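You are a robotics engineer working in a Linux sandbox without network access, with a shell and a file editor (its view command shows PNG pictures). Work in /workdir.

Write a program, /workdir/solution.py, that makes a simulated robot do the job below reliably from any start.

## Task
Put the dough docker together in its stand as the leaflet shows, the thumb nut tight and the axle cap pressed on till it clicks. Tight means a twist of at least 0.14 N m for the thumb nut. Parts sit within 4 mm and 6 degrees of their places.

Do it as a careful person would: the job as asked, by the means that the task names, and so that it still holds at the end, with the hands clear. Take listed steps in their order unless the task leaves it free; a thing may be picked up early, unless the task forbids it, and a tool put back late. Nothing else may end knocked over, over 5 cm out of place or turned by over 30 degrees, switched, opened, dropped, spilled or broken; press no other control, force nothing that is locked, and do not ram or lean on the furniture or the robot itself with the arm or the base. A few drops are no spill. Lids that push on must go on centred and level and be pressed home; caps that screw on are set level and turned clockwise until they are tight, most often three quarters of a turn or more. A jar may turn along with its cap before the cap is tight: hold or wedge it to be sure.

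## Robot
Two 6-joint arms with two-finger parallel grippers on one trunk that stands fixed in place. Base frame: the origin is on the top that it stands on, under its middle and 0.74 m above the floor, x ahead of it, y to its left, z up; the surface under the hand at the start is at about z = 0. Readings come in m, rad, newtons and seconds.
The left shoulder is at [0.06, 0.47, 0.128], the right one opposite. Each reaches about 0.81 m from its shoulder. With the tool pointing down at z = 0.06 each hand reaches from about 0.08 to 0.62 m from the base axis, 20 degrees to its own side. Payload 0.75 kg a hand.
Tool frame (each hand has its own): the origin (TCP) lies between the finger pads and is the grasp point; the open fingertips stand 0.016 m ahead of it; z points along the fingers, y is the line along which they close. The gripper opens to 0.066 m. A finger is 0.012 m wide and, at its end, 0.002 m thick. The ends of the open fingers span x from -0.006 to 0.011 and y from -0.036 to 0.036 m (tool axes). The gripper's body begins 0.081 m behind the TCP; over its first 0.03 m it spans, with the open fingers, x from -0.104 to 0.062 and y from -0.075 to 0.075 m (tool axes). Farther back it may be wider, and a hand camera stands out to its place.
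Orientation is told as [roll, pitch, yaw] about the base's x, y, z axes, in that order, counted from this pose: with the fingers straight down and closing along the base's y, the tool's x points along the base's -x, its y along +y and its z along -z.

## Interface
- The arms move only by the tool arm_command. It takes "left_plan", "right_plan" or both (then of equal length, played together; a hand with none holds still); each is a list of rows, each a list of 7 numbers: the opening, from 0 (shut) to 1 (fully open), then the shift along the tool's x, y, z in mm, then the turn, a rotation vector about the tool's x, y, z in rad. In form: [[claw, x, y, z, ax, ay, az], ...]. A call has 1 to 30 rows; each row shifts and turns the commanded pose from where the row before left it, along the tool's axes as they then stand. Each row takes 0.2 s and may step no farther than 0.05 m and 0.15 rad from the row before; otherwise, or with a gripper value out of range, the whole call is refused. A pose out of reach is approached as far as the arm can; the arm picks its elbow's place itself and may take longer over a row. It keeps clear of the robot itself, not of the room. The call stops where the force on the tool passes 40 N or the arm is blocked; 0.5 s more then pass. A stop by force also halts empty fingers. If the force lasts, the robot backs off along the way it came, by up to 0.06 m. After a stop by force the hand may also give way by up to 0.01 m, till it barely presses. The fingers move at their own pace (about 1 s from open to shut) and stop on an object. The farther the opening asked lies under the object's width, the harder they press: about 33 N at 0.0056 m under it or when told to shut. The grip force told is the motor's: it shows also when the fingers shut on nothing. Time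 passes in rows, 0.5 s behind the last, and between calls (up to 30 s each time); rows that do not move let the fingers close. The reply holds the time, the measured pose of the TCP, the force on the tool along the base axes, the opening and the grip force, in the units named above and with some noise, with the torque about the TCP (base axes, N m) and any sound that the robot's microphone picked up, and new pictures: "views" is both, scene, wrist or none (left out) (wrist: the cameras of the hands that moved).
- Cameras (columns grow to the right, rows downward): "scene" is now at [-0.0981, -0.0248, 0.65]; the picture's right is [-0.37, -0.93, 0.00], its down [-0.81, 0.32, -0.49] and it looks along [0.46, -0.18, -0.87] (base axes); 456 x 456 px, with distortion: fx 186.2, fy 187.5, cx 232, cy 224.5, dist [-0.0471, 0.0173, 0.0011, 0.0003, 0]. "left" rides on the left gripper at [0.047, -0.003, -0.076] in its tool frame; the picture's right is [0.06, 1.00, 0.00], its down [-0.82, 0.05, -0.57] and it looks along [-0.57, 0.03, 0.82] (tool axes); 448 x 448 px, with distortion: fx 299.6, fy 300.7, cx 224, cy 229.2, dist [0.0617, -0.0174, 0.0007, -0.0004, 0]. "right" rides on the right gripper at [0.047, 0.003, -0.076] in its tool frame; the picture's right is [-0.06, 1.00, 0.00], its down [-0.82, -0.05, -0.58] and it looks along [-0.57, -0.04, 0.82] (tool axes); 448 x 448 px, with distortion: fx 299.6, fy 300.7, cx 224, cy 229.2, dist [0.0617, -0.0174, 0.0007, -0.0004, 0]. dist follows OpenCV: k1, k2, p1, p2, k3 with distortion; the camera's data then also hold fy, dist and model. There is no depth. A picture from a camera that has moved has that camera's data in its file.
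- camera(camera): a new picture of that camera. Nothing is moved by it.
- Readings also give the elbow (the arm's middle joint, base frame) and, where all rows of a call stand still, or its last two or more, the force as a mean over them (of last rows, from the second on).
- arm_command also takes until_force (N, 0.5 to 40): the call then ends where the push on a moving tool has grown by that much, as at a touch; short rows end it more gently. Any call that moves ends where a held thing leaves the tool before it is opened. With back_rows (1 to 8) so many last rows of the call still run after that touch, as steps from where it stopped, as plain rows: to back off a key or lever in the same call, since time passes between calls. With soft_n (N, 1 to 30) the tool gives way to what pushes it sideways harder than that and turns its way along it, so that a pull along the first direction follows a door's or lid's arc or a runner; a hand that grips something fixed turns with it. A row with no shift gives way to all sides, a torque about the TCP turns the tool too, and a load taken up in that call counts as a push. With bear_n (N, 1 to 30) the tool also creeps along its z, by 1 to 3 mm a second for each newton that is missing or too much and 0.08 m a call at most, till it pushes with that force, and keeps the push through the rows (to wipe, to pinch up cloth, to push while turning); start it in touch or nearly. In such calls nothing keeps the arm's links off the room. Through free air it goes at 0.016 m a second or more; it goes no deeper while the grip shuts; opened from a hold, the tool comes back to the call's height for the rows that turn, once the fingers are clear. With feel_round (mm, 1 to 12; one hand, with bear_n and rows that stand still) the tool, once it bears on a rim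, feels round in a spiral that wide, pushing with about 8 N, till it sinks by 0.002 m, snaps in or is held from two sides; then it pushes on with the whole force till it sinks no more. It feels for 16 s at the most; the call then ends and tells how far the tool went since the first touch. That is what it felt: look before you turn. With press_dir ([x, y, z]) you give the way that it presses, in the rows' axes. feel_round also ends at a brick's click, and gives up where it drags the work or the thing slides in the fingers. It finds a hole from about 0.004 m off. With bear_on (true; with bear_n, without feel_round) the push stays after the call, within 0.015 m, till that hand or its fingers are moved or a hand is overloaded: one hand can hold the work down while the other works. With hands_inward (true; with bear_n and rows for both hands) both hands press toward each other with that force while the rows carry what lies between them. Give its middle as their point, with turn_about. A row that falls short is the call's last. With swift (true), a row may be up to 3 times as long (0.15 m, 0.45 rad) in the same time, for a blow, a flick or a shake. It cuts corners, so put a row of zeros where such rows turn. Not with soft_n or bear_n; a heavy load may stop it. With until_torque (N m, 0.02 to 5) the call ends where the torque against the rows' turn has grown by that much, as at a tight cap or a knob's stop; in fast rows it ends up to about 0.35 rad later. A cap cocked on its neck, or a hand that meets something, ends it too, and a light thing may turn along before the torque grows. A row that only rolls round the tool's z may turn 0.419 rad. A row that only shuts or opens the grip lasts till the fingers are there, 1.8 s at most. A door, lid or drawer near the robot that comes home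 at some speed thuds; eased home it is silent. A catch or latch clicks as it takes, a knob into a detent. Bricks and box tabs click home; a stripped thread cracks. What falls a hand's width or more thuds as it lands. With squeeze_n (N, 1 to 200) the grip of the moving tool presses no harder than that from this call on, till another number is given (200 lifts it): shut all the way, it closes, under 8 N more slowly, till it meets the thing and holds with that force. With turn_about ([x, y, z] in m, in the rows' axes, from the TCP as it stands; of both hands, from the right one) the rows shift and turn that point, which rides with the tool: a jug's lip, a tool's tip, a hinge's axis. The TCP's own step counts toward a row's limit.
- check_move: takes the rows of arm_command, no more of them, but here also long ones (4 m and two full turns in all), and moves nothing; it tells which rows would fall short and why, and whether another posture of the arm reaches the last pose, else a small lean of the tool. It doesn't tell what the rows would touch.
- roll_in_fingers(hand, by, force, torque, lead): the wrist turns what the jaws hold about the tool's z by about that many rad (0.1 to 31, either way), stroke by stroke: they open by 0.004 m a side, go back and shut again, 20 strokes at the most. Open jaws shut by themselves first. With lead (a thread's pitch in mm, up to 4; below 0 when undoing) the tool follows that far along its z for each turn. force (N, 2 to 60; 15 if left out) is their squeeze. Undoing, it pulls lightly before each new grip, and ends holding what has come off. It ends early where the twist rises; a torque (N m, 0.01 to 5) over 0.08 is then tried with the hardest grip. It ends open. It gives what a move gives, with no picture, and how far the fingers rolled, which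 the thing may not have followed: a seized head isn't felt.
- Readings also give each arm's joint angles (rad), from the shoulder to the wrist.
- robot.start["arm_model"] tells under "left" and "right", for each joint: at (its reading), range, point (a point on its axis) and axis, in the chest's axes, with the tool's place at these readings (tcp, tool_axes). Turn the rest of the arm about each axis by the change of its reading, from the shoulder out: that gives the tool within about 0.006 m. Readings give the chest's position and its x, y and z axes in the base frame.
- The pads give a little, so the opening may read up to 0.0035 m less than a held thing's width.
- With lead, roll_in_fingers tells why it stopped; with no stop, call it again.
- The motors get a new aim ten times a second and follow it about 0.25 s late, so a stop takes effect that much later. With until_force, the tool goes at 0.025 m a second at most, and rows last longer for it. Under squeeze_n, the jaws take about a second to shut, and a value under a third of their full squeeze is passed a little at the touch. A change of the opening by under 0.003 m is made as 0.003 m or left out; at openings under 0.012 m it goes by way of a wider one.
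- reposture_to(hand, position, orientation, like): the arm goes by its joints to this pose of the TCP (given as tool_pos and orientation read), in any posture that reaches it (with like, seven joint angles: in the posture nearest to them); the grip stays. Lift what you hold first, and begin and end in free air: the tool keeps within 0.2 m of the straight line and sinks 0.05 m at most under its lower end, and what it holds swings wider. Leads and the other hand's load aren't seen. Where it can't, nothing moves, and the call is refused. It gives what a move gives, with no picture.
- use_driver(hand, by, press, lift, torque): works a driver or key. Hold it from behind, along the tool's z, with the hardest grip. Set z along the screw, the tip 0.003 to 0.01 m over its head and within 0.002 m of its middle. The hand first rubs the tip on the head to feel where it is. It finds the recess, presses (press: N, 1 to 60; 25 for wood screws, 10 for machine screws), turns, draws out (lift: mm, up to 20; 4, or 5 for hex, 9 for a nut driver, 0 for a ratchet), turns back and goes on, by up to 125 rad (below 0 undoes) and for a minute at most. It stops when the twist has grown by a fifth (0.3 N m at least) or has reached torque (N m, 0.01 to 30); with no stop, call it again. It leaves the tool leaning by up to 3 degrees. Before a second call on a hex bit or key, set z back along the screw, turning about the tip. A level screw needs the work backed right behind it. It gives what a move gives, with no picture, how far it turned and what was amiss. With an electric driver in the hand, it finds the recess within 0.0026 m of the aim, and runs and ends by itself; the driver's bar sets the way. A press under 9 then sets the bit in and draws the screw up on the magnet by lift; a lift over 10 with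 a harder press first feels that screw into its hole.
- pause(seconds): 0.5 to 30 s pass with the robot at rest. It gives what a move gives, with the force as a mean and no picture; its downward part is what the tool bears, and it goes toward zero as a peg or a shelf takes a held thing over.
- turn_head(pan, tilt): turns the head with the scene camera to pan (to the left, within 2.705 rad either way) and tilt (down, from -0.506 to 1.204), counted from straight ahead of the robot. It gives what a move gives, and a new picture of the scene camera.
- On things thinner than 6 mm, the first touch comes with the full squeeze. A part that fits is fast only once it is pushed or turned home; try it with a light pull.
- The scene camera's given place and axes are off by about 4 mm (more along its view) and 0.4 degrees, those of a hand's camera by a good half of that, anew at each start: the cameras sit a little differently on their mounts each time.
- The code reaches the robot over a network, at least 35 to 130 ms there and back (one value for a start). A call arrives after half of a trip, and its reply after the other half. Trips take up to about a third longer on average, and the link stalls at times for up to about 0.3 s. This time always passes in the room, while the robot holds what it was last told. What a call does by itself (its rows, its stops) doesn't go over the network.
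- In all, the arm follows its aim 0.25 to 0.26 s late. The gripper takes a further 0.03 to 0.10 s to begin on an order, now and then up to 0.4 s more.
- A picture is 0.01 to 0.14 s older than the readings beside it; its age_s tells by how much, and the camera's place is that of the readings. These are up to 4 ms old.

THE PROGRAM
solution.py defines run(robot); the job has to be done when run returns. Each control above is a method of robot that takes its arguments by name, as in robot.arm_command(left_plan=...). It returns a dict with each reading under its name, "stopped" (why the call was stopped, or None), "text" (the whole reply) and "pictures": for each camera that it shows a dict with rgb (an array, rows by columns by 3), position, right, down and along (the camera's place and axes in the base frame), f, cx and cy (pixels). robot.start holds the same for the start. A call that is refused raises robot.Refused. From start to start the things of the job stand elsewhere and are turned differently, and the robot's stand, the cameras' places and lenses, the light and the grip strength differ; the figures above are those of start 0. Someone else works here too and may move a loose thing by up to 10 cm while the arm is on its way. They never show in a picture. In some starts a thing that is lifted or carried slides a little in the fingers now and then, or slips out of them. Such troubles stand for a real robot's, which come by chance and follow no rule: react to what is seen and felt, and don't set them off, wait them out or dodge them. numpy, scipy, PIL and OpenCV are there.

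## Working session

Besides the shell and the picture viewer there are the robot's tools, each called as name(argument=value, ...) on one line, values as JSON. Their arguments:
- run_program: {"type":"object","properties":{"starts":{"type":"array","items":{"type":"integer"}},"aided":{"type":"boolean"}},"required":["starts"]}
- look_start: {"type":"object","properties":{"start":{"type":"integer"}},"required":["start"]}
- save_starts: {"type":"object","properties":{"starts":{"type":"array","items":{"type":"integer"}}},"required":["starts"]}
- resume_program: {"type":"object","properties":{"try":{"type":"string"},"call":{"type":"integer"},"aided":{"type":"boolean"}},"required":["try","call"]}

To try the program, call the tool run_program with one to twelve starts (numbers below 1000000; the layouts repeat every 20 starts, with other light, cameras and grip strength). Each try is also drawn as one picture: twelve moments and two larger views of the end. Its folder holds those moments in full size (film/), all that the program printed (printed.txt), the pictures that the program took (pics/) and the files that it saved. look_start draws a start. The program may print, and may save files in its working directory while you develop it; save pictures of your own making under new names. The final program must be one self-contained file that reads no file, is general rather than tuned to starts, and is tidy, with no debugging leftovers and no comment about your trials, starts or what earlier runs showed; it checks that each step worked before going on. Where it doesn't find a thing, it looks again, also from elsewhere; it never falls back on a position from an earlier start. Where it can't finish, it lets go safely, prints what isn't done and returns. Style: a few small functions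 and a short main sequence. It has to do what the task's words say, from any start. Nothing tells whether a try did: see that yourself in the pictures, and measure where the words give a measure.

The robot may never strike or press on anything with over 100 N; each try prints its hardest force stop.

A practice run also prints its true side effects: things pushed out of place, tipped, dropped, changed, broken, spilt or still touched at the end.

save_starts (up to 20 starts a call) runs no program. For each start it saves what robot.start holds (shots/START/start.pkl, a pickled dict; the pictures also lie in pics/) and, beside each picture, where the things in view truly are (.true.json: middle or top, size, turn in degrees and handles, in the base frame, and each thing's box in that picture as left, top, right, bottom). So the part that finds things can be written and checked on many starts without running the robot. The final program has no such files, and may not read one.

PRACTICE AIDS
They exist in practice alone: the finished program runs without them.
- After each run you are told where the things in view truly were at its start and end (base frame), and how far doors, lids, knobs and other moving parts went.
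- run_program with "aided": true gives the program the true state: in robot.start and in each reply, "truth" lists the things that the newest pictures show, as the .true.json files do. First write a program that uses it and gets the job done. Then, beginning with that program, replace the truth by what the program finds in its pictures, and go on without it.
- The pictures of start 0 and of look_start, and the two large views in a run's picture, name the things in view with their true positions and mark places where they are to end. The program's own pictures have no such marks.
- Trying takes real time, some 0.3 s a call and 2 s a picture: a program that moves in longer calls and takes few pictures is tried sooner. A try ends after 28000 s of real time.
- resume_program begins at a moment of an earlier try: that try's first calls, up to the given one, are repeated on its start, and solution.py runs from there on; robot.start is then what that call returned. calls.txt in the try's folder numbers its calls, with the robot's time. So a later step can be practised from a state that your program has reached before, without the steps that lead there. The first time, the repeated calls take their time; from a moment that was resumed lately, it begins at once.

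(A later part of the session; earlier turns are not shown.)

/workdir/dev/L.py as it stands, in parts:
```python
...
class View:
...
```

View /workdir/tmp/m.png

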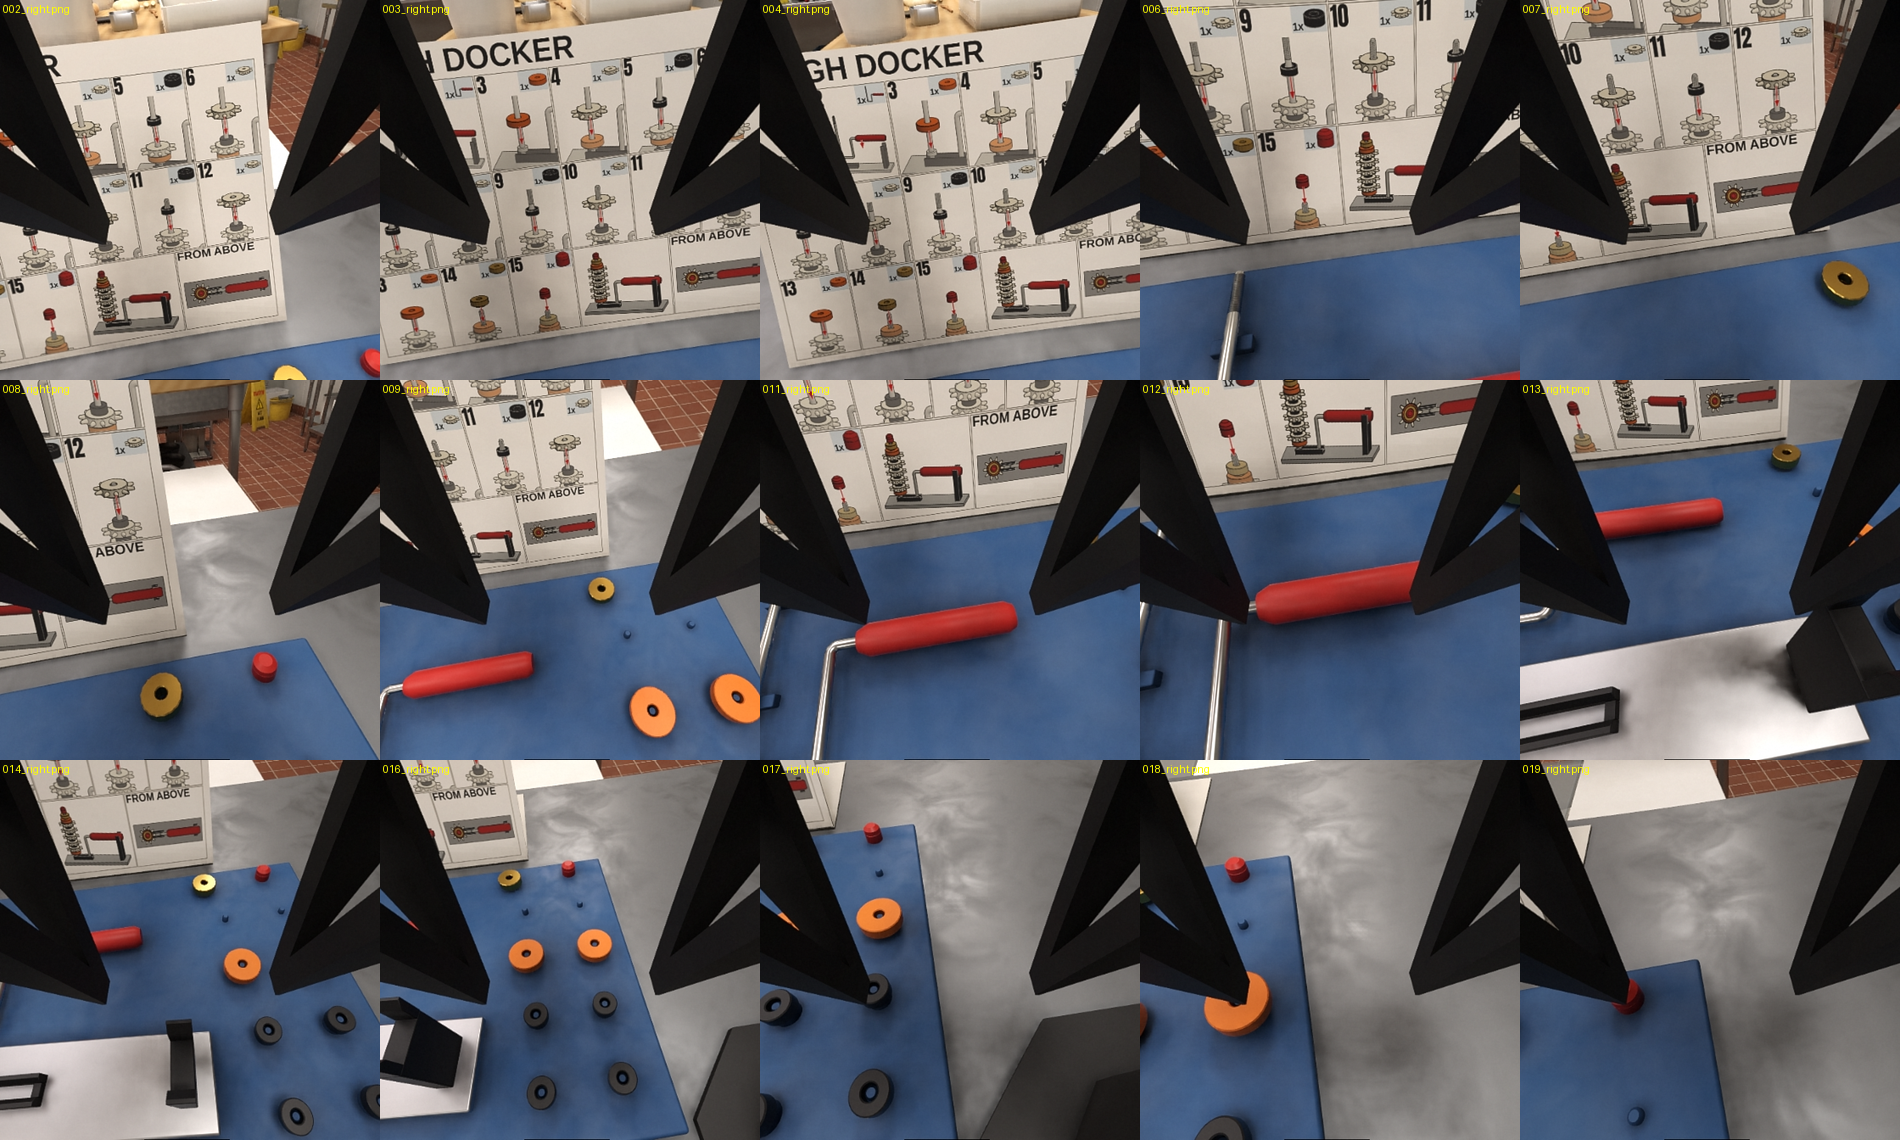

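```bash
mkdir -p /workdir/src && cd /workdir && cat > src/a_base.py <<'E'
"""Puts the dough docker together in its stand.

The hand cameras first survey the board; these pictures also calibrate both arms. Every part is
then found by fitting its outline to the pictures, measured again in the fingers, brought to its
place and checked there. Lengths are in metres, angles in radians.
"""
import cv2
import numpy as np
from scipy.optimize import least_squares, lsq_linear
from scipy.spatial.transform import Rotation

X, Y, Z = np.eye(3)
BOARD_TOP = 0.012


class Failed(Exception):
    """A step did not work."""


# ---------------------------------------------------------------- geometry

def unit(v):
    return v / (np.linalg.norm(v, axis=-1, keepdims=True) + 1e-12)


def norm(v):
    return np.linalg.norm(v, axis=-1)


def turn(v):
    """The rotation matrix of a rotation vector."""
    return cv2.Rodrigues(np.asarray(v, float))[0]


def turn_of(R):
    """The rotation vector of a rotation matrix."""
    return Rotation.from_matrix(R).as_rotvec()


def swing(a, b):
    """The least rotation that takes direction a to direction b."""
    axis = np.cross(a, b)
    return turn(unit(axis) * np.arctan2(norm(axis), a @ b))


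def wrap(angle, period=2 * np.pi):
    return (angle + period / 2) % period - period / 2


def heading(v):
    return np.arctan2(v[1], v[0])


def between(a, b, n):
    return np.asarray(a) + np.linspace(0, 1, n)[:, None] * (np.asarray(b) - a)


def grid(reach, step, first=X, second=Y):
    t = np.arange(-reach, reach + step / 2, step)
    return (t[:, None, None] * first + t[None, :, None] * second).reshape(-1, len(first))


class Pose:
    """A place p with axes R; pose @ other chains poses, pose @ points moves points."""

    def __init__(self, p=(0, 0, 0), R=np.eye(3)):
        self.p, self.R = np.array(p, float), np.array(R, float)

    def __matmul__(self, other):
        if isinstance(other, Pose):
            return Pose(self.p + self.R @ other.p, self.R @ other.R)
        return self.p + np.asarray(other) @ self.R.T

    def __add__(self, shift):
        return Pose(self.p + shift, self.R)

    def inverse(self):
        return Pose(-self.R.T @ self.p, self.R.T)

    def nudged(self, change):
        """Shifted and turned along its own axes by six numbers."""
        return self @ Pose(change[:3], turn(change[3:6]))

    def toward(self, other, share):
        return Pose(self.p + share * (other.p - self.p), self.R @ turn(share * turn_of(self.R.T @ other.R)))

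E
cat > src/b_arm.py <<'E'

# ---------------------------------------------------------------- arms

UPPER_ARM, FOREARM, HAND = np.array([0.05955, 0, 0.3]), 0.3, 0.1997
JOINT_LOW = np.array([-3.05, -1.81, 0.25, -3.05, -1.83, -3.05])
JOINT_HIGH = np.array([3.05, 1.22, 3.10, 3.05, 2.19, 3.05])
JOINT_STEP = np.array([0.07, 0.07, 0.09, 0.11, 0.11, 0.13])
FULL_GAP = 0.066


class Arm:
    """One arm. Joint angles are as read; poses are true ones, corrected by the calibration."""

    def __init__(self, robot, name):
        self.robot, self.name = robot, name
        self.side = 1 if name == 'left' else -1
        self.shoulder = np.array([0.06, 0.47 * self.side, 0.128])
        self.error = np.zeros(15)  # joint offsets, shift of the base, shift and turn of the tool
        self.mount = None  # the camera in the tool's axes
        self.claw = 1.0
        self.way = np.zeros(6)  # the way that each joint last went
        self.read(robot.start)

    def read(self, reply):
        self.reply = reply
        self.gap = reply[self.name + '_finger_gap']
        R = Rotation.from_euler('xyz', reply[self.name + '_orientation']).as_matrix() * [-1, 1, -1]
        self.told = Pose(reply[self.name + '_tool_pos'], R)
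        rough = np.delete(reply[self.name + '_joint angles'], 2) * np.where([1, 0, 0, 1, 0, 1], -self.side, 1)
        fine = self.inverse(self.told, rough)
        self.q = rough if fine is None else fine
        return reply

    def links(self, q):
        """The tool's pose, and each joint's place and axis."""
        R, p, places, axes = np.eye(3), self.shoulder, [], []
        for angle, axis, link in zip(q, (Z, Y, Y, Z, Y, Z), (0 * Z, UPPER_ARM, FOREARM * Z, 0 * Z, 0 * Z, HAND * Z)):
            R = R @ turn(angle * axis)
            places.append(p)
            axes.append(R @ axis)
            p = p + R @ link
        return Pose(p, R), np.array(places), np.array(axes)

    def inverse(self, pose, like=None):
        wrist, upper = pose.p - HAND * pose.R[:, 2] - self.shoulder, norm(UPPER_ARM)
        cos = (wrist @ wrist - upper ** 2 - FOREARM ** 2) / (2 * upper * FOREARM)
        if abs(cos) > 1:
            return None
        bend, knee = np.arccos(cos), np.arctan2(UPPER_ARM[0], UPPER_ARM[2])
        lean = np.arctan2(norm(wrist[:2]), wrist[2]) - np.arctan2(FOREARM * np.sin(bend), upper + FOREARM * cos)
        M = turn(-(lean + bend) * Y) @ turn(-heading(wrist) * Z) @ pose.R
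        q = np.array([heading(wrist), lean - knee, bend + knee,
                      heading(M[:, 2]), np.arccos(np.clip(M[2, 2], -1, 1)), np.arctan2(M[2, 1], -M[2, 0])])
        flipped = np.r_[q[:3], wrap(q[3] + np.pi), -q[4], wrap(q[5] + np.pi)]
        return q if like is None else min(q, flipped, key=lambda option: norm(option - like))

    def pose(self, q=None, error=None):
        q, error = self.q if q is None else q, self.error if error is None else error
        return self.links(q + error[:6])[0].nudged(error[9:]) + error[6:9]

    def joints(self, pose, like=None):
        """The joint angles for a pose, or None where the arm cannot take it."""
        q = self.inverse((pose + -self.error[6:9]) @ Pose().nudged(self.error[9:]).inverse(), like)
        if q is None:
            return None
        q = q - self.error[:6]
        return q if np.all((q > JOINT_LOW) & (q < JOINT_HIGH)) else None

    def downward(self, place, lean=0.0, spin=0.0, sway=0.0):
        """Axes of a tool that points down at a place, leans away from the shoulder and is spun."""
        return turn(heading(place - self.shoulder) * Z) @ turn((np.pi - lean) * Y) @ turn(sway * X) @ turn(spin * Z)

    def command(self, q, way):
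        """The pose to ask for, so that weight and friction leave the joints at q."""
        reach = norm((self.links(q)[1][3] - self.shoulder)[:2])
        sag = np.array([0, 0.048 * reach, 0.005, 0, 0, 0])
        friction = np.array([0.0025, 0.004 + 0.033 * reach, 0.007, 0.0025, 0.0043, 0.0037])
        return self.links(q - sag + way * friction)[0]

    def send(self, rows, **options):
        for start in range(0, len(rows), 30):
            plan = [[self.claw] + [float(v) for v in row] for row in rows[start:start + 30]]
            reply = self.read(self.robot.arm_command(**{self.name + '_plan': plan}, **options))
            if reply['stopped']:
                self.way = np.zeros(6)
                break
        return reply

    def follow(self, path, **options):
        """Goes through a list of joint angles and comes to rest."""
        rows, last, at = [], self.q, self.command(self.q, self.way)
        for q, ahead in zip([self.q] + path, path[:1] + path):
            self.way = np.where(np.abs(ahead - last) > 3e-4, np.sign(ahead - last), self.way)
            last, goal = q, self.command(q, self.way)
            angle = turn_of(at.R.T @ goal.R)
            count = int(max(norm(goal.p - at.p) / 0.049, norm(angle) / 0.149)) + 1
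            rows += [np.r_[(goal.p - at.p) @ at.R @ turn(angle * i / count) * 1000, angle] / count for i in range(count)]
            at = goal
        return self.send(rows + [np.zeros(6)], **options)

    def arc(self, start, end):
        """Joint angles on the direct way between two postures."""
        return list(between(start, end, int(np.abs((end - start) / JOINT_STEP).max()) + 2)[1:])

    def line(self, goal, step=0.02):
        """Joint angles on the straight way to a pose."""
        start, path = self.pose(), [self.q]
        count = int(max(norm(goal.p - start.p) / step, norm(turn_of(start.R.T @ goal.R)) / 0.1)) + 1
        for i in range(count):
            path.append(self.joints(start.toward(goal, (i + 1) / count), path[-1]))
            if path[-1] is None:
                raise Failed(f'the {self.name} arm cannot reach that far')
        return path[1:]

    def move(self, goal, step=0.02, **options):
        return self.follow(self.line(goal, step), **options)

    def creep(self, goal, point=0 * Z, step=0.006):
        """A fine move of a point of the tool. The big joints, which have most play, do not turn back."""
        path = self.line(goal, step)
        _, places, axes = self.links(path[-1])
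        weight = 1 / np.array([3e-4, 3e-4, 1e-3, 0.01, 0.01, 0.02])
        effect = np.hstack([np.cross(axes, goal @ point - places), axes]).T * weight[:, None]
        way, need = self.way * [1, 1, 1, 0, 0, 0], self.q - path[-1]
        fix = lsq_linear(effect, np.zeros(6), (np.where(way > 0, need, -np.inf), np.where(way < 0, need, np.inf))).x
        if norm(effect @ fix) > 4:
            return self.follow(path)
        return self.follow(list(between(self.q, path[-1] + fix, len(path) + 1)[1:]))

    def grip(self, gap, **options):
        self.claw = float(np.clip(gap / FULL_GAP, 0, 1))
        return self.send([np.zeros(6)] * 2, **options)

    def look(self):
        picture = self.robot.camera(camera=self.name)['pictures'][self.name]
        return View(picture, self)

E
cat > dev/log.py <<'E'

import pickle, traceback
np.set_printoptions(precision=4, suppress=True, linewidth=200)
class Spy:
    def __init__(s, robot):
        s._r = robot; s.start = robot.start; s.Refused = robot.Refused; s.log = [('start', {}, robot.start)]
    def __getattr__(s, name):
        def f(**k):
            r = getattr(s._r, name)(**k); s.log.append((name, k, r))
            if r.get('stopped'): print('  [%d] stopped:' % (len(s.log) - 1), r['stopped'][:160])
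            return r
        return f
    def save(s, extra=None): pickle.dump((s.log, extra), open('log.pkl', 'wb'))
E
python3 - <<'E'
import pickle
log,_=pickle.load(open('/workdir/runs/004_start8/log.pkl','rb')) if False else (pickle.load(open('/workdir/runs/004_start8/log.pkl','rb')),0)
for r in log[-3:]:
    print([k for k in r]); print(r['text'][:700])
E
cat runs/004_start8/calls.txt | tail -5 | cut -c1-200
```

```text
['stopped', 'text', 'time', 'left_tool_pos', 'left_orientation', 'left_ft_force', 'left_mean force', 'left_ft_torque', 'left_finger_gap', 'left_grip_force', 'left_joint angles', 'left_elbow', 'right_tool_pos', 'right_orientation', 'right_ft_force', 'right_mean force', 'right_ft_torque', 'right_finger_gap', 'right_grip_force', 'right_joint angles', 'right_elbow', "left joints allow a turn about the tool's z of", 'chest position', 'chest axes', 'head pan, tilt', 'stops so far', 'truth', 'pictures']
time: 45.9
left_tool_pos: [0.2189, 0.1176, 0.2402]
left_orientation: [0.025, -0.875, -1.162]
left_ft_force: [3.9, -7.3, 1.1]
left_mean force: [2.78, -7.86, 2.49]
left_ft_torque: [0.16, 0.13, 0.0]
left_finger_gap: 0.066
left_grip_force: 0.2
left_joint angles: [1.157, -0.396, 0.0, 2.166, -0.045, 0.499, 0.037]
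left_elbow: [0.0359, 0.526, 0.428]
right_tool_pos: [0.1496, -0.0478, 0.1879]
right_orientation: [-0.016, -0.05, -0.117]
right_ft_force: [0.1, 3.4, -0.3]
right_mean force: [0.5, 3.62, -0.77]
right_ft_torque: [0.17, 0.02, 0.03]
right_finger_gap: 0.066
right_grip_force: 0.0
right_joint angles: [1.386, 0.258, 0.0, 1.363, -0.051, 1.531, 1.504]
right_elbow: [0.085, -0.3378, 0.4031]
left joints 
['stopped', 'text', 'time', 'left_tool_pos', 'left_orientation', 'left_ft_force', 'left_ft_torque', 'left_finger_gap', 'left_grip_force', 'left_joint angles', 'left_elbow', 'right_tool_pos', 'right_orientation', 'right_ft_force', 'right_ft_torque', 'right_finger_gap', 'right_grip_force', 'right_joint angles', 'right_elbow', "right joints allow a turn about the tool's z of", 'chest position', 'chest axes', 'head pan, tilt', 'stops so far', 'truth', 'pictures']
time: 48.9
left_tool_pos: [0.2189, 0.118, 0.2401]
left_orientation: [0.025, -0.875, -1.162]
left_ft_force: [3.6, -7.0, 1.4]
left_ft_torque: [0.13, 0.05, -0.01]
left_finger_gap: 0.066
left_grip_force: 0.1
left_joint angles: [1.157, -0.398, 0.0, 2.168, -0.045, 0.497, 0.037]
left_elbow: [0.035, 0.526, 0.428]
right_tool_pos: [0.1524, -0.0491, 0.1861]
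right_orientation: [0.051, -0.019, -1.676]
right_ft_force: [2.5, 11.9, 3.7]
right_ft_torque: [-0.29, 0.02, 0.03]
right_finger_gap: 0.066
right_grip_force: 0.2
right_joint angles: [1.379, 0.258, 0.0, 1.372, -0.051, 1.525, 3.054]
right_elbow: [0.0858, -0.338, 0.4031]
right joints allow a turn about the tool's z of: [0.0, -6.109]
chest position: [0.000
['stopped', 'text', 'taken', 'truth', 'pictures']
taken
22 42.4 s arm_command
23 43.8 s arm_command
24 45.9 s arm_command
25 48.9 s arm_command
26 49.0 s camera
```

```bash
cd /workdir && python3 - <<'E'
s=open('src/b_arm.py').read()
s=s.replace("""            self.way = np.where(np.abs(ahead - last) > 3e-4, np.sign(ahead - last), self.way)
            last, goal = q, self.command(q, self.way)
""","""            moves = np.abs(ahead - last) > 3e-4
            self.way, last = np.where(moves, np.sign(ahead - last), self.way), np.where(moves, q, last)
            goal = self.command(q, self.way)
""")
s=s.replace("""        picture = self.robot.camera(camera=self.name)['pictures'][self.name]
        return View(picture, self)
""","""        return View(self.send([np.zeros(6)], views='wrist')['pictures'][self.name], self)
""")
s=s.replace("""        self.mount = None  # the camera in the tool's axes
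        self.claw = 1.0
        self.way = np.zeros(6)  # the way that each joint last went
        self.read(robot.start)
""","""        self.claw = 1.0
        self.way = np.zeros(6)  # the way that each joint last went
        self.read(robot.start)
        camera = self.told.inverse() @ camera_pose(robot.start['pictures'][name])
        self.mount = Pose([0.047, -0.003 * self.side, -0.0755], camera.R)  # the camera in the tool's axes
""")
open('src/b_arm.py','w').write(s)
E
cat > src/c_view.py <<'E'

# ---------------------------------------------------------------- pictures

FINGER = np.array([[-18.9, 4.7, -30], [-1.5, -0.2, 16.5], [8.4, 0.1, 17.4], [14.4, 15.8, -15]]) / 1000


def camera_pose(picture):
    axes = np.array([picture['right'], picture['down'], picture['along']]).T
    return Pose(picture['position'], Rotation.from_matrix(axes).as_matrix())


def finger_corners(gap, side):
    """The outline of a finger as the hand's camera sees it, in the tool's axes."""
    return (FINGER + gap / 2 * Y) * [1, side, 1]


class View:
    """A picture with its camera; `free` marks what the fingers do not hide."""

    def __init__(self, picture, arm=None):
        self.lens = np.array([[picture['f'], 0, picture['cx']], [0, picture['fy'], picture['cy']], [0, 0, 1]])
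        self.dist = np.array(picture['dist'], float)
        self.image = cv2.GaussianBlur(np.asarray(picture['rgb'], np.float32), (0, 0), 0.8)
        self.across, self.down = (cv2.Sobel(self.image, -1, i, 1 - i, ksize=1) / 2 for i in (1, 0))
        self.free = np.pad(np.ones(np.array(self.image.shape[:2]) - 6, np.uint8), 3)
        self.arm, self.camera = arm, camera_pose(picture)
        if arm:
            self.q, self.gap, self.tool = arm.q, arm.gap, arm.pose()
            self.camera = self.tool @ arm.mount
            for side in (1, -1):
                back, near, far, root = self.tool @ finger_corners(self.gap, side)
                line = self.project(np.vstack([between(1.6 * back - 0.6 * near, near, 8), between(far, 1.9 * root - 0.9 * far, 8)]))
                edge = 225 + 700 * side
                outline = [np.round(np.vstack([line, [[edge, line[-1, 1]], [edge, 900], [line[0, 0], 900]]])).astype(np.int32)]
                cv2.polylines(cv2.fillPoly(self.free, outline, 0), outline, True, 0, 5)

    def project(self, points, camera=None):
        camera = camera or self.camera
        local = (points - camera.p) @ camera.R
        x, y = (local[..., i] / np.maximum(local[..., 2], 1e-3) for i in (0, 1))
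        k1, k2, p1, p2, k3 = self.dist
        r2 = np.minimum(x * x + y * y, 3)
        gain = 1 + r2 * (k1 + r2 * (k2 + r2 * k3))
        bent = np.stack([x * gain + 2 * p1 * x * y + p2 * (r2 + 2 * x * x), y * gain + 2 * p2 * x * y + p1 * (r2 + 2 * y * y)], -1)
        return bent * np.diag(self.lens)[:2] + self.lens[:2, 2]

    def sample(self, image, pixels, how=cv2.INTER_LINEAR):
        flat = np.clip(pixels, -9, 999).astype(np.float32).reshape(-1, pixels.shape[-2], 2)
        return cv2.remap(image, flat, None, how).reshape(pixels.shape[:-1] + image.shape[2:])

    def shows(self, points):
        return self.sample(self.free, self.project(points), cv2.INTER_NEAREST) > 0

    def colour(self, points):
        return self.sample(self.image, self.project(points))

    def normals(self, points, tangents):
        along = unit(self.project(points + 1e-4 * tangents) - self.project(points))
        return along[:, ::-1] * [-1, 1]

    def contrast(self, pixels, normals, tint, how=cv2.INTER_LINEAR):
        """How fast the colour changes across a line: toward the tint, or any way if that is zero."""
        slope = self.sample(self.across, pixels, how) * normals[..., :1] + self.sample(self.down, pixels, how) * normals[..., 1:]
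        return np.where(tint.any(-1), (slope * tint).sum(-1), norm(slope))

    def edges(self, pixels, normals, tint, reach):
        """Offset and strength of the best edge within reach of each pixel."""
        steps = np.arange(-reach - 0.5, reach + 0.6, 0.5)
        power = self.contrast(pixels[:, None] + steps[:, None] * normals[:, None], normals[:, None], tint[:, None], cv2.INTER_CUBIC)
        peak = (power[:, 1:-1] >= power[:, :-2]) & (power[:, 1:-1] > power[:, 2:])
        rows, best = np.arange(len(pixels)), np.argmax(peak * power[:, 1:-1] / (1 + (steps[1:-1] / reach) ** 2), 1)
        before, top, after = (power[rows, best + i] for i in range(3))
        fine = np.clip(0.25 * (before - after) / np.minimum(before - 2 * top + after, -1e-6), -0.5, 0.5)
        return steps[best + 1] + fine, top * peak[rows, best]


# ---------------------------------------------------------------- fitting outlines
# A shape is a function of the eye's place in the thing's own axes. It gives rows of nine numbers:
# a point of the outline, its direction, and the change of colour toward its right-hand side.

ANY, DARKER = np.zeros(3), -np.ones(3) / 3


def outline(points, tangents, tint=ANY):
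    return np.hstack(np.broadcast_arrays(points, tangents, tint))


def edge(a, b, count, tint=ANY):
    return outline(between(a, b, count), unit(np.subtract(b, a)), tint)


def rim(radius, height, count, tint=ANY, span=(0, 2 * np.pi)):
    angle = span[0] + (np.arange(count) + 0.5) * (span[1] - span[0]) / count
    out = np.c_[np.cos(angle), np.sin(angle), 0 * angle]
    return outline(radius * out + height * Z, np.cross(Z, out), tint)


def rod(a, b, radius, eye, count, tint=ANY):
    """The two flanks of a cylinder."""
    a, b = np.array(a, float), np.array(b, float)
    out = radius * unit(np.cross(b - a, eye - a))
    return np.vstack([edge(a + out, b + out, count, tint), edge(b - out, a - out, count, tint)])


def visible_outline(view, shape, pose):
    rows = shape(pose.inverse() @ view.camera.p)
    rows = rows[view.shows(pose @ rows[:, :3])] if len(rows) else rows
    return rows[:, :3], rows[:, 3:6], rows[:, 6:]


def search(views, shape, pose, shifts):
    """The shifted pose whose outline lies best on the edges of the pictures."""
    score = np.zeros(len(shifts))
    for view in views:
        rows = shape(pose.inverse() @ view.camera.p)
        points = pose @ rows[:, :3]
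        power = view.contrast(view.project(points + shifts[:, None]), view.normals(points, rows[:, 3:6] @ pose.R.T), rows[:, 6:])
        score += np.where(view.shows(points + shifts[:, None]), np.tanh(power / 8), 0.15).sum(1)
    return pose + shifts[np.argmax(score)]


def fit(views, shape, pose, doubt, reaches=(4, 3, 2, 1.5)):
    """Refines a pose, within the doubt about its own six ways to move.

    Gives it with the share and the number of outline points that then lie on an edge.
    """
    doubt, change = np.array(doubt, float), np.zeros(6)
    for reach in reaches:
        now, effects, offsets, weights = pose.nudged(change * doubt), [np.zeros((0, 6))], [[]], [[]]
        for view in views:
            points, tangents, tint = visible_outline(view, shape, now)
            if len(points):
                pixels, normals = view.project(now @ points), view.normals(now @ points, tangents @ now.R.T)
                offset, power = view.edges(pixels, normals, tint, reach)
                moved = np.array([view.project(pose.nudged((change + step) * doubt) @ points) for step in 0.01 * np.eye(6)])
                effects.append(100 * ((moved - pixels) * normals).sum(-1).T)
                offsets.append(offset)
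                weights.append(np.clip((power - 1.5) / 6, 0, 1))
        effect, offset, weight, step = np.vstack(effects), np.concatenate(offsets), np.concatenate(weights), np.zeros(6)
        for scale in reach / np.array([1, 2, 3, 3]):
            trust = weight / (1 + ((offset - effect @ step) / scale) ** 2) ** 2
            step = np.linalg.solve(effect.T @ (effect * trust[:, None]) + np.eye(6), effect.T @ (trust * offset) - change)
        change += step
    good = (np.abs(offset - effect @ step) < 0.8) & (weight > 0.15)
    return pose.nudged(change * doubt), good.sum() / max(len(good), 1), good.sum()

E
cat > dev/e5.py <<'E'
def rectified(view, height, step=0.003):
    xs, ys = np.arange(0.0, 0.7, step), np.arange(-0.6, 0.6, step)
    points = np.stack(np.broadcast_arrays(xs[:, None], ys, height), -1)
    return points, view.colour(points)
def find_board(view):
    points, c = rectified(view, BOARD_TOP)
    blue = ((c[..., 2] - c[..., 0]) / (c[..., 2] + c[..., 0] + 10) > 0.2).astype(np.uint8)
    n, lab, st, _ = cv2.connectedComponentsWithStats(blue)
    k = 1 + np.argmax(st[1:, 4])
    (x, y), (a, b), ang = cv2.minAreaRect(points[lab == k][:, :2].astype(np.float32))
    print('board', round(x, 3), round(y, 3), round(a, 3), round(b, 3), round(ang, 1))
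    return np.array([x, y, BOARD_TOP])
SURVEY = [(0.27, 0.2, 0.0, 0.0), (0.22, 0.0, 0.25, 1.3), (0.2, 0.45, -0.2, 2.6), (0.25, -0.1, -0.2, -1.3), (0.18, 0.5, 0.2, -2.6), (0.17, -0.2, 0, 0.3)]
def run(robot):
    robot = Spy(robot)
    arms = [Arm(robot, n) for n in ('left', 'right')]
    def home(a):
        p = np.array([0.26, 0.4 * a.side, 0.25]); a.follow(a.arc(a.q, a.joints(Pose(p, a.downward(p)))))
    for a in arms: home(a)
    board = find_board(View(robot.turn_head(pan=-0.1, tilt=1.1)['pictures']['scene']))
    for a in arms:
        t = board + [-0.04, 0.22 * a.side, 0.02]
        for d, lean, sway, spin in SURVEY:
            R = a.downward(t, lean, spin, sway)
            q = a.joints(Pose(t - R @ (a.mount.p + d * np.array([-0.3, 0, 0.95])), R))
            if q is None: print('skip', a.name, d); continue
            a.follow(a.arc(a.q, q)); a.look()
        home(a)
        for p, lean, spin, sway in (([-0.07, 0.05, 0.2], 0.4, 0, 0), ([-0.07, 0.05, 0.2], 0.4, 2.7, 0), ([-0.04, 0.03, 0.18], 0.3, -1.3*a.side, 0), ([0.0, 0.1, 0.18], 0.1, 0.9*a.side, 0)):
            p = board + np.array(p) * [1, a.side, 1]
            q = a.joints(Pose(p, a.downward(p, lean, spin, sway)))
            if q is None: print('skip', a.name, p); continue
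            a.follow(a.arc(a.q, q)); a.look()
        # fine-move test
        p = board + [-0.085, 0.05, 0.24]
        for spin in (2.8, 0):
            g = Pose(p, a.downward(p, 0.45, spin))
            a.follow(a.arc(a.q, a.joints(g))); e = [a.pose().p - g.p]
            for dz in (0.02, 0.03, 0.036, 0.04, 0.043, 0.055):
                a.creep(g + -dz * Z); e.append(a.pose().p - g.p + dz * Z)
            tilt = np.degrees(norm(turn_of(a.pose().R @ g.R.T)))
            for dz in (0.075, 0.095, 0.115):
                a.creep(g + -dz * Z); e.append(a.pose().p - g.p + dz * Z)
            e = np.array(e) * 1000
            print(a.name, 'xy', norm(e[:, :2]).round(1), 'z', e[:, 2].round(1), 'tilt', tilt.round(1))
            a.move(g)
        home(a)
    robot.save()
E
cat > dev/mk.sh <<'E'
#!/bin/bash
# mk.sh [extra files]: builds solution.py and dev/S.py
cd /workdir; cat src/*.py > dev/S.py; cat src/*.py "$@" > solution.py; python3 -c "import ast;ast.parse(open('solution.py').read())" && wc -l solution.py
E
chmod +x dev/mk.sh; dev/mk.sh dev/log.py dev/e5.py
```

```text
431 solution.py
```

run_program(starts=[0], aided=true)

```text
start 0: the program ran to its end; ended at 216 s after 97 calls; force stops 0; side effects: none; picture: runs/007_start0/film.png
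truly, at the start (base frame, m): docker frame middle [0.369, -0.104, 0.024], turned -90.0 degrees; end disc middle [0.31, -0.3, 0.025], turned -90.0 degrees; pin wheel middle [0.195, 0.162, 0.026], turned -90.0 degrees; spacer middle [0.185, -0.305, 0.025], turned -90.0 degrees; pin wheel middle [0.195, 0.072, 0.026], turned -90.0 degrees; spacer middle [0.185, -0.368, 0.025], turned -90.0 degrees; pin wheel middle [0.285, 0.162, 0.026], turned -90.0 degrees; spacer middle [0.245, -0.305, 0.025], turned -90.0 degrees; pin wheel middle [0.285, 0.072, 0.026], turned -90.0 degrees; spacer middle [0.245, -0.368, 0.025], turned -90.0 degrees; pin wheel middle [0.365, 0.117, 0.026], turned -90.0 degrees; end disc middle [0.31, -0.372, 0.025], turned -90.0 degrees; thumb nut middle [0.453, -0.254, 0.019], turned 156.0 degrees; axle cap middle [0.453, -0.367, 0.021], turned 170.0 degrees; docker stand middle [0.22, -0.13, 0.064], turned -90.0 degrees
truly, at the end (base frame, m): docker frame middle [0.369, -0.104, 0.024], turned -90.0 degrees; end disc middle [0.31, -0.3, 0.025], turned -90.0 degrees; pin wheel middle [0.195, 0.162, 0.026], turned -90.0 degrees; spacer middle [0.185, -0.305, 0.025], turned -90.0 degrees; pin wheel middle [0.195, 0.072, 0.026], turned -90.0 degrees; spacer middle [0.185, -0.368, 0.025], turned -90.0 degrees; pin wheel middle [0.285, 0.162, 0.026], turned -90.0 degrees; spacer middle [0.245, -0.305, 0.025], turned -90.0 degrees; pin wheel middle [0.285, 0.072, 0.026], turned -90.0 degrees; spacer middle [0.245, -0.368, 0.025], turned -90.0 degrees; pin wheel middle [0.365, 0.117, 0.026], turned -90.0 degrees; end disc middle [0.31, -0.372, 0.025], turned -90.0 degrees; thumb nut middle [0.453, -0.254, 0.019], turned 156.0 degrees; axle cap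 middle [0.453, -0.367, 0.021], turned 170.0 degrees; docker stand middle [0.22, -0.13, 0.064], turned -90.0 degrees; docker drying board middle [0.305, -0.1, 0.014], turned -90.0 degrees
board 0.31 -0.1 0.615 0.321 90.0
left xy [1.6 0.4 1.4 0.8 1.  1.1 0.6 0.3 2.8 1.2] z [-1.9  1.  -0.5  2.   0.8 -1.8  2.4  2.  -6.1 -1.2] tilt 1.2
left xy [2.  1.2 0.6 0.1 0.6 0.9 0.6 1.6 0.3 1.3] z [ 1.1  1.2 -2.   3.1  1.9 -1.3  3.6 -3.3  1.3 -6.2] tilt 0.7
right xy [1.1 0.5 0.5 1.  1.1 1.2 1.3 0.5 0.8 1. ] z [-0.2  2.5  0.5  0.3  1.   2.2 -0.7 -3.7 -0.1  0.8] tilt 1.7
right xy [3.1 0.2 0.4 1.  0.3 0.4 1.5 2.  1.4 0.7] z [-1.4  1.8  0.3 -0.2 -1.   2.   1.4 -2.7  0.1 -0.3] tilt 1.9
```

```bash
cd /workdir && cat > tmp/lag.py <<'E'
import sys; sys.path.insert(0,'dev')
from S import *
import pickle
np.set_printoptions(precision=1, suppress=True, linewidth=200)
log,_=pickle.load(open(sys.argv[1]+'/log.pkl','rb'))
class R: start=log[0][2]
for h in ('left','right'):
    a=Arm(R,h); cmd=a.told; qc0=a.q; q0=a.q
    for i,(n,k,r) in enumerate(log):
        if h+'_plan' not in k: continue
        for row in k[h+'_plan']: cmd=cmd.nudged(np.r_[np.array(row[1:4])/1000,row[4:]])
        a.read(r); qc=a.inverse(cmd,a.q)
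        if i>int(sys.argv[2 if h=='left' else 3]) and qc is not None: print(h[0],i,len(k[h+'_plan']),'dcmd',(qc-qc0)*1000,'dq',(a.q-q0)*1000,'lag',(a.q-qc)*1000)
        if qc is not None: qc0=qc
        q0=a.q
E
python3 tmp/lag.py runs/007_start0 24 100 | sed 's/  */ /g'
```

```text
l 25 1 dcmd [0. 0. 0. 0. 0. 0.] dq [ 0.2 0.2 -0.4 -0.1 0.2 0.2] lag [-6.9 10. -1.3 16.6 -0.5 1.4]
l 26 19 dcmd [ 114.3 -77.8 49.5 14.2 207.2 2209.1] dq [ 110.6 -51.3 56.2 14.5 195.2 2197.8] lag [-10.7 36.5 5.3 16.8 -12.6 -9.9]
l 27 1 dcmd [0. 0. 0. 0. 0. 0.] dq [ 0.7 0.8 -1.9 -1.3 2.6 0.6] lag [-10. 37.3 3.5 15.5 -9.9 -9.3]
l 28 17 dcmd [-181.1 -213.1 215.9 -14.4 -356.7 1906. ] dq [-178.3 -201.2 199.7 -9.9 -335.5 1905. ] lag [ -7.2 49.2 -12.8 19.9 11.3 -10.3]
l 29 6 dcmd [ -1.5 -21.6 97.1 10.1 -84.7 -8.9] dq [ -0.4 -21.6 93.9 2.9 -82.9 0.8] lag [ -6. 49.2 -16. 12.8 13.2 -0.7]
l 30 4 dcmd [ -0.9 -2.9 40.9 2.3 -36.7 -2.8] dq [ -1.8 -7.8 50.4 12. -43.1 -11.2] lag [-6.9 44.4 -6.5 22.4 6.8 -9.1]
l 31 3 dcmd [ -0.3 0. 19.2 -11.2 -22.6 11.3] dq [ -1.6 -3.7 19.2 -4.4 -21.8 4.7] lag [ -8.2 40.6 -6.5 29.1 7.6 -15.7]
l 32 4 dcmd [ -0.3 0.1 20.5 8. -22.6 -14.3] dq [ -2.1 -2.5 22.9 3.7 -26.3 -11.7] lag [-10. 38. -4. 24.8 3.8 -13.1]
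l 33 3 dcmd [ -0.2 -0. 12.5 5.5 -12.3 -3.4] dq [ 1.6 -1.4 19.8 -0.8 -14.9 3. ] lag [-8.2 36.6 3.2 18.5 1.2 -6.8]
l 34 4 dcmd [ -0.4 -0.1 36.1 1.4 -43.2 -0.1] dq [ 1.7 0.4 28. -0.4 -37.2 0.1] lag [-6.1 37.1 -4.9 16.8 7.1 -6.6]
l 35 6 dcmd [ -0.7 0.4 76.1 -8.5 -83.5 14.1] dq [ 0.3 -1.6 73.7 -5.7 -82.2 10.7] lag [ -5.1 35.1 -7.3 19.6 8.4 -10. ]
l 36 6 dcmd [ 4.9 66.5 21.5 -1.8 -20.7 1.5] dq [ 5.8 34. 32. -0.3 -31.5 7.4] lag [-4.2 2.7 3.2 21.1 -2.4 -4. ]
l 37 5 dcmd [ -0.6 7.6 36.9 -18. -49.7 16.3] dq [ -0.3 12.2 34.2 -15.3 -52.4 10.4] lag [-3.9 7.3 0.4 23.9 -5.1 -9.9]
l 38 8 dcmd [ -4.6 -16.2 -379.2 20.3 390.7 -27.3] dq [ -9.3 -15.1 -377.6 15.5 396.2 -26.8] lag [-8.7 8.4 2. 19.2 0.3 -9.3]
l 39 24 dcmd [ 10.7 -43.8 33.5 -7.8 -24.8 -2788.9] dq [ 9.9 -12.4 27. -8.3 -19. -2781.5] lag [-9.5 39.8 -4.5 18.6 6.1 -1.9]
l 40 6 dcmd [ -0.7 -2.9 74.5 -8. -69.7 17.7] dq [ 0.1 -2. 70.5 -4.2 -70.4 5.6] lag [ -8.8 40.7 -8.6 22.4 5.4 -14. ]
l 41 4 dcmd [ -0.4 -3.3 41.3 -4.2 -34. 5.5] dq [ -0.4 -5.2 50.6 -4.5 -40.3 6.4] lag [ -8.8 38.8 0.7 22.1 -0.9 -13.1]
l 42 3 dcmd [ -0.1 -0.1 14.2 6.2 -16.8 -9.7] dq [ -1. -1.5 6.8 3.5 -10.4 -10.3] lag [ -9.6 37.4 -6.6 19.4 5.5 -13.7]
l 43 4 dcmd [ -0.2 0. 23.4 0.5 -22.8 12. ] dq [ 0.3 -0.3 17.8 3. -17.5 5.5] lag [ -9.1 37. -12.2 22. 10.8 -20.3]
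l 44 3 dcmd [ -0.2 0.1 16.1 -8.5 -15.9 0.5] dq [ 2.2 -0.3 21.5 -15.2 -21.8 16.1] lag [-6.7 36.5 -6.7 15.3 4.9 -4.7]
l 45 4 dcmd [ -0.3 0. 35.8 9.7 -37. -13.7] dq [ -1.2 0.5 22.8 11.5 -23.7 -14. ] lag [ -7.5 37. -19.7 17.2 18.2 -5. ]
l 46 6 dcmd [ -0.8 1.4 79.4 -9.5 -89.3 12.6] dq [ -0.2 -2.1 95. -3.9 -98.8 8.4] lag [-6.8 33.5 -4. 22.8 8.8 -9.2]
l 47 5 dcmd [ -0.7 0.5 61.6 -0.7 -85.2 -10.4] dq [ 0.4 -1.5 62.9 -0.7 -89.5 -13.4] lag [ -5.8 31.5 -2.8 22.9 4.5 -12.1]
l 48 6 dcmd [-11.5 73.3 5.1 22.7 -2.2 -13. ] dq [-8.2 48. 4. 19.1 -3.1 -9.3] lag [-2.4 6.2 -3.9 19.4 3.6 -8.4]
l 49 9 dcmd [ 12.3 -28.4 -373.6 -5.2 386.8 -7.6] dq [ 7.4 -30.6 -362.6 -8.4 380.2 -1.8] lag [-7.4 4. 7. 16.2 -3. -2.7]
l 50 16 dcmd [ 925.2 -854.7 916.2 20.2 394.6 3.1] dq [ 922.8 -841.6 895.9 9.1 393.7 0.3] lag [ -9.7 17.1 -13.3 5.1 -4. -5.6]
```

```bash
cd /workdir && cat > dev/e6.py <<'E'
def run(robot):
    robot = Spy(robot)
    a = Arm(robot, 'right')
    p = np.array([0.2, -0.1, 0.28]); g = Pose(p, a.downward(p, 0.0, 0))
    for mode in range(4):
        a.follow(a.arc(a.q, a.joints(g + 0.02 * Z))); a.move(g)
        for i in range(20):
            if mode < 2: a.send([[0, 0, 2, 0, 0, 0]])
            if mode == 2: a.send([[0, 0, .5, 0, 0, 0]] * 4 + [[0] * 6] * 4)
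            if mode == 3: a.send([[0, 0, 2, 0, 0, 0]], until_force=20)
    for i in range(10): a.send([[0] * 6])
    robot.save()
E
dev/mk.sh dev/log.py dev/e6.py
```

```text
395 solution.py
```

run_program(starts=[1])

```text
start 1: the program ran to its end; ended at 117 s after 98 calls; force stops 0; side effects: none; picture: runs/008_start1/film.png
truly, at the start (base frame, m): docker frame middle [0.319, -0.054, 0.024], turned -90.0 degrees; end disc middle [0.26, -0.25, 0.025], turned -90.0 degrees; pin wheel middle [0.145, 0.212, 0.026], turned -90.0 degrees; spacer middle [0.135, -0.255, 0.025], turned -90.0 degrees; pin wheel middle [0.145, 0.122, 0.026], turned -90.0 degrees; spacer middle [0.135, -0.318, 0.025], turned -90.0 degrees; pin wheel middle [0.235, 0.212, 0.026], turned -90.0 degrees; spacer middle [0.195, -0.255, 0.025], turned -90.0 degrees; pin wheel middle [0.235, 0.122, 0.026], turned -90.0 degrees; spacer middle [0.195, -0.318, 0.025], turned -90.0 degrees; pin wheel middle [0.315, 0.167, 0.026], turned -90.0 degrees; end disc middle [0.26, -0.322, 0.025], turned -90.0 degrees; thumb nut middle [0.383, -0.234, 0.019], turned 124.0 degrees; axle cap middle [0.391, -0.313, 0.021], turned 108.0 degrees; docker stand middle [0.17, -0.08, 0.064], turned -90.0 degrees; dough docker leaflet middle [0.54, -0.05, 0.133], turned -91.0 degrees
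truly, at the end (base frame, m): docker frame middle [0.319, -0.054, 0.024], turned -90.0 degrees; end disc middle [0.26, -0.25, 0.025], turned -90.0 degrees; pin wheel middle [0.145, 0.212, 0.026], turned -90.0 degrees; spacer middle [0.135, -0.255, 0.025], turned -90.0 degrees; pin wheel middle [0.145, 0.122, 0.026], turned -90.0 degrees; spacer middle [0.135, -0.318, 0.025], turned -90.0 degrees; pin wheel middle [0.235, 0.212, 0.026], turned -90.0 degrees; spacer middle [0.195, -0.255, 0.025], turned -90.0 degrees; pin wheel middle [0.235, 0.122, 0.026], turned -90.0 degrees; spacer middle [0.195, -0.318, 0.025], turned -90.0 degrees; pin wheel middle [0.315, 0.167, 0.026], turned -90.0 degrees; end disc middle [0.26, -0.322, 0.025], turned -90.0 degrees; thumb nut middle [0.383, -0.234, 0.019], turned 124.0 degrees; axle cap middle [0.391, -0.313, 0.021], turned 108.0 degrees; docker stand middle [0.17, -0.08, 0.064], turned -90.0 degrees; docker drying board middle [0.255, -0.05, 0.014], turned -90.0 degrees
```

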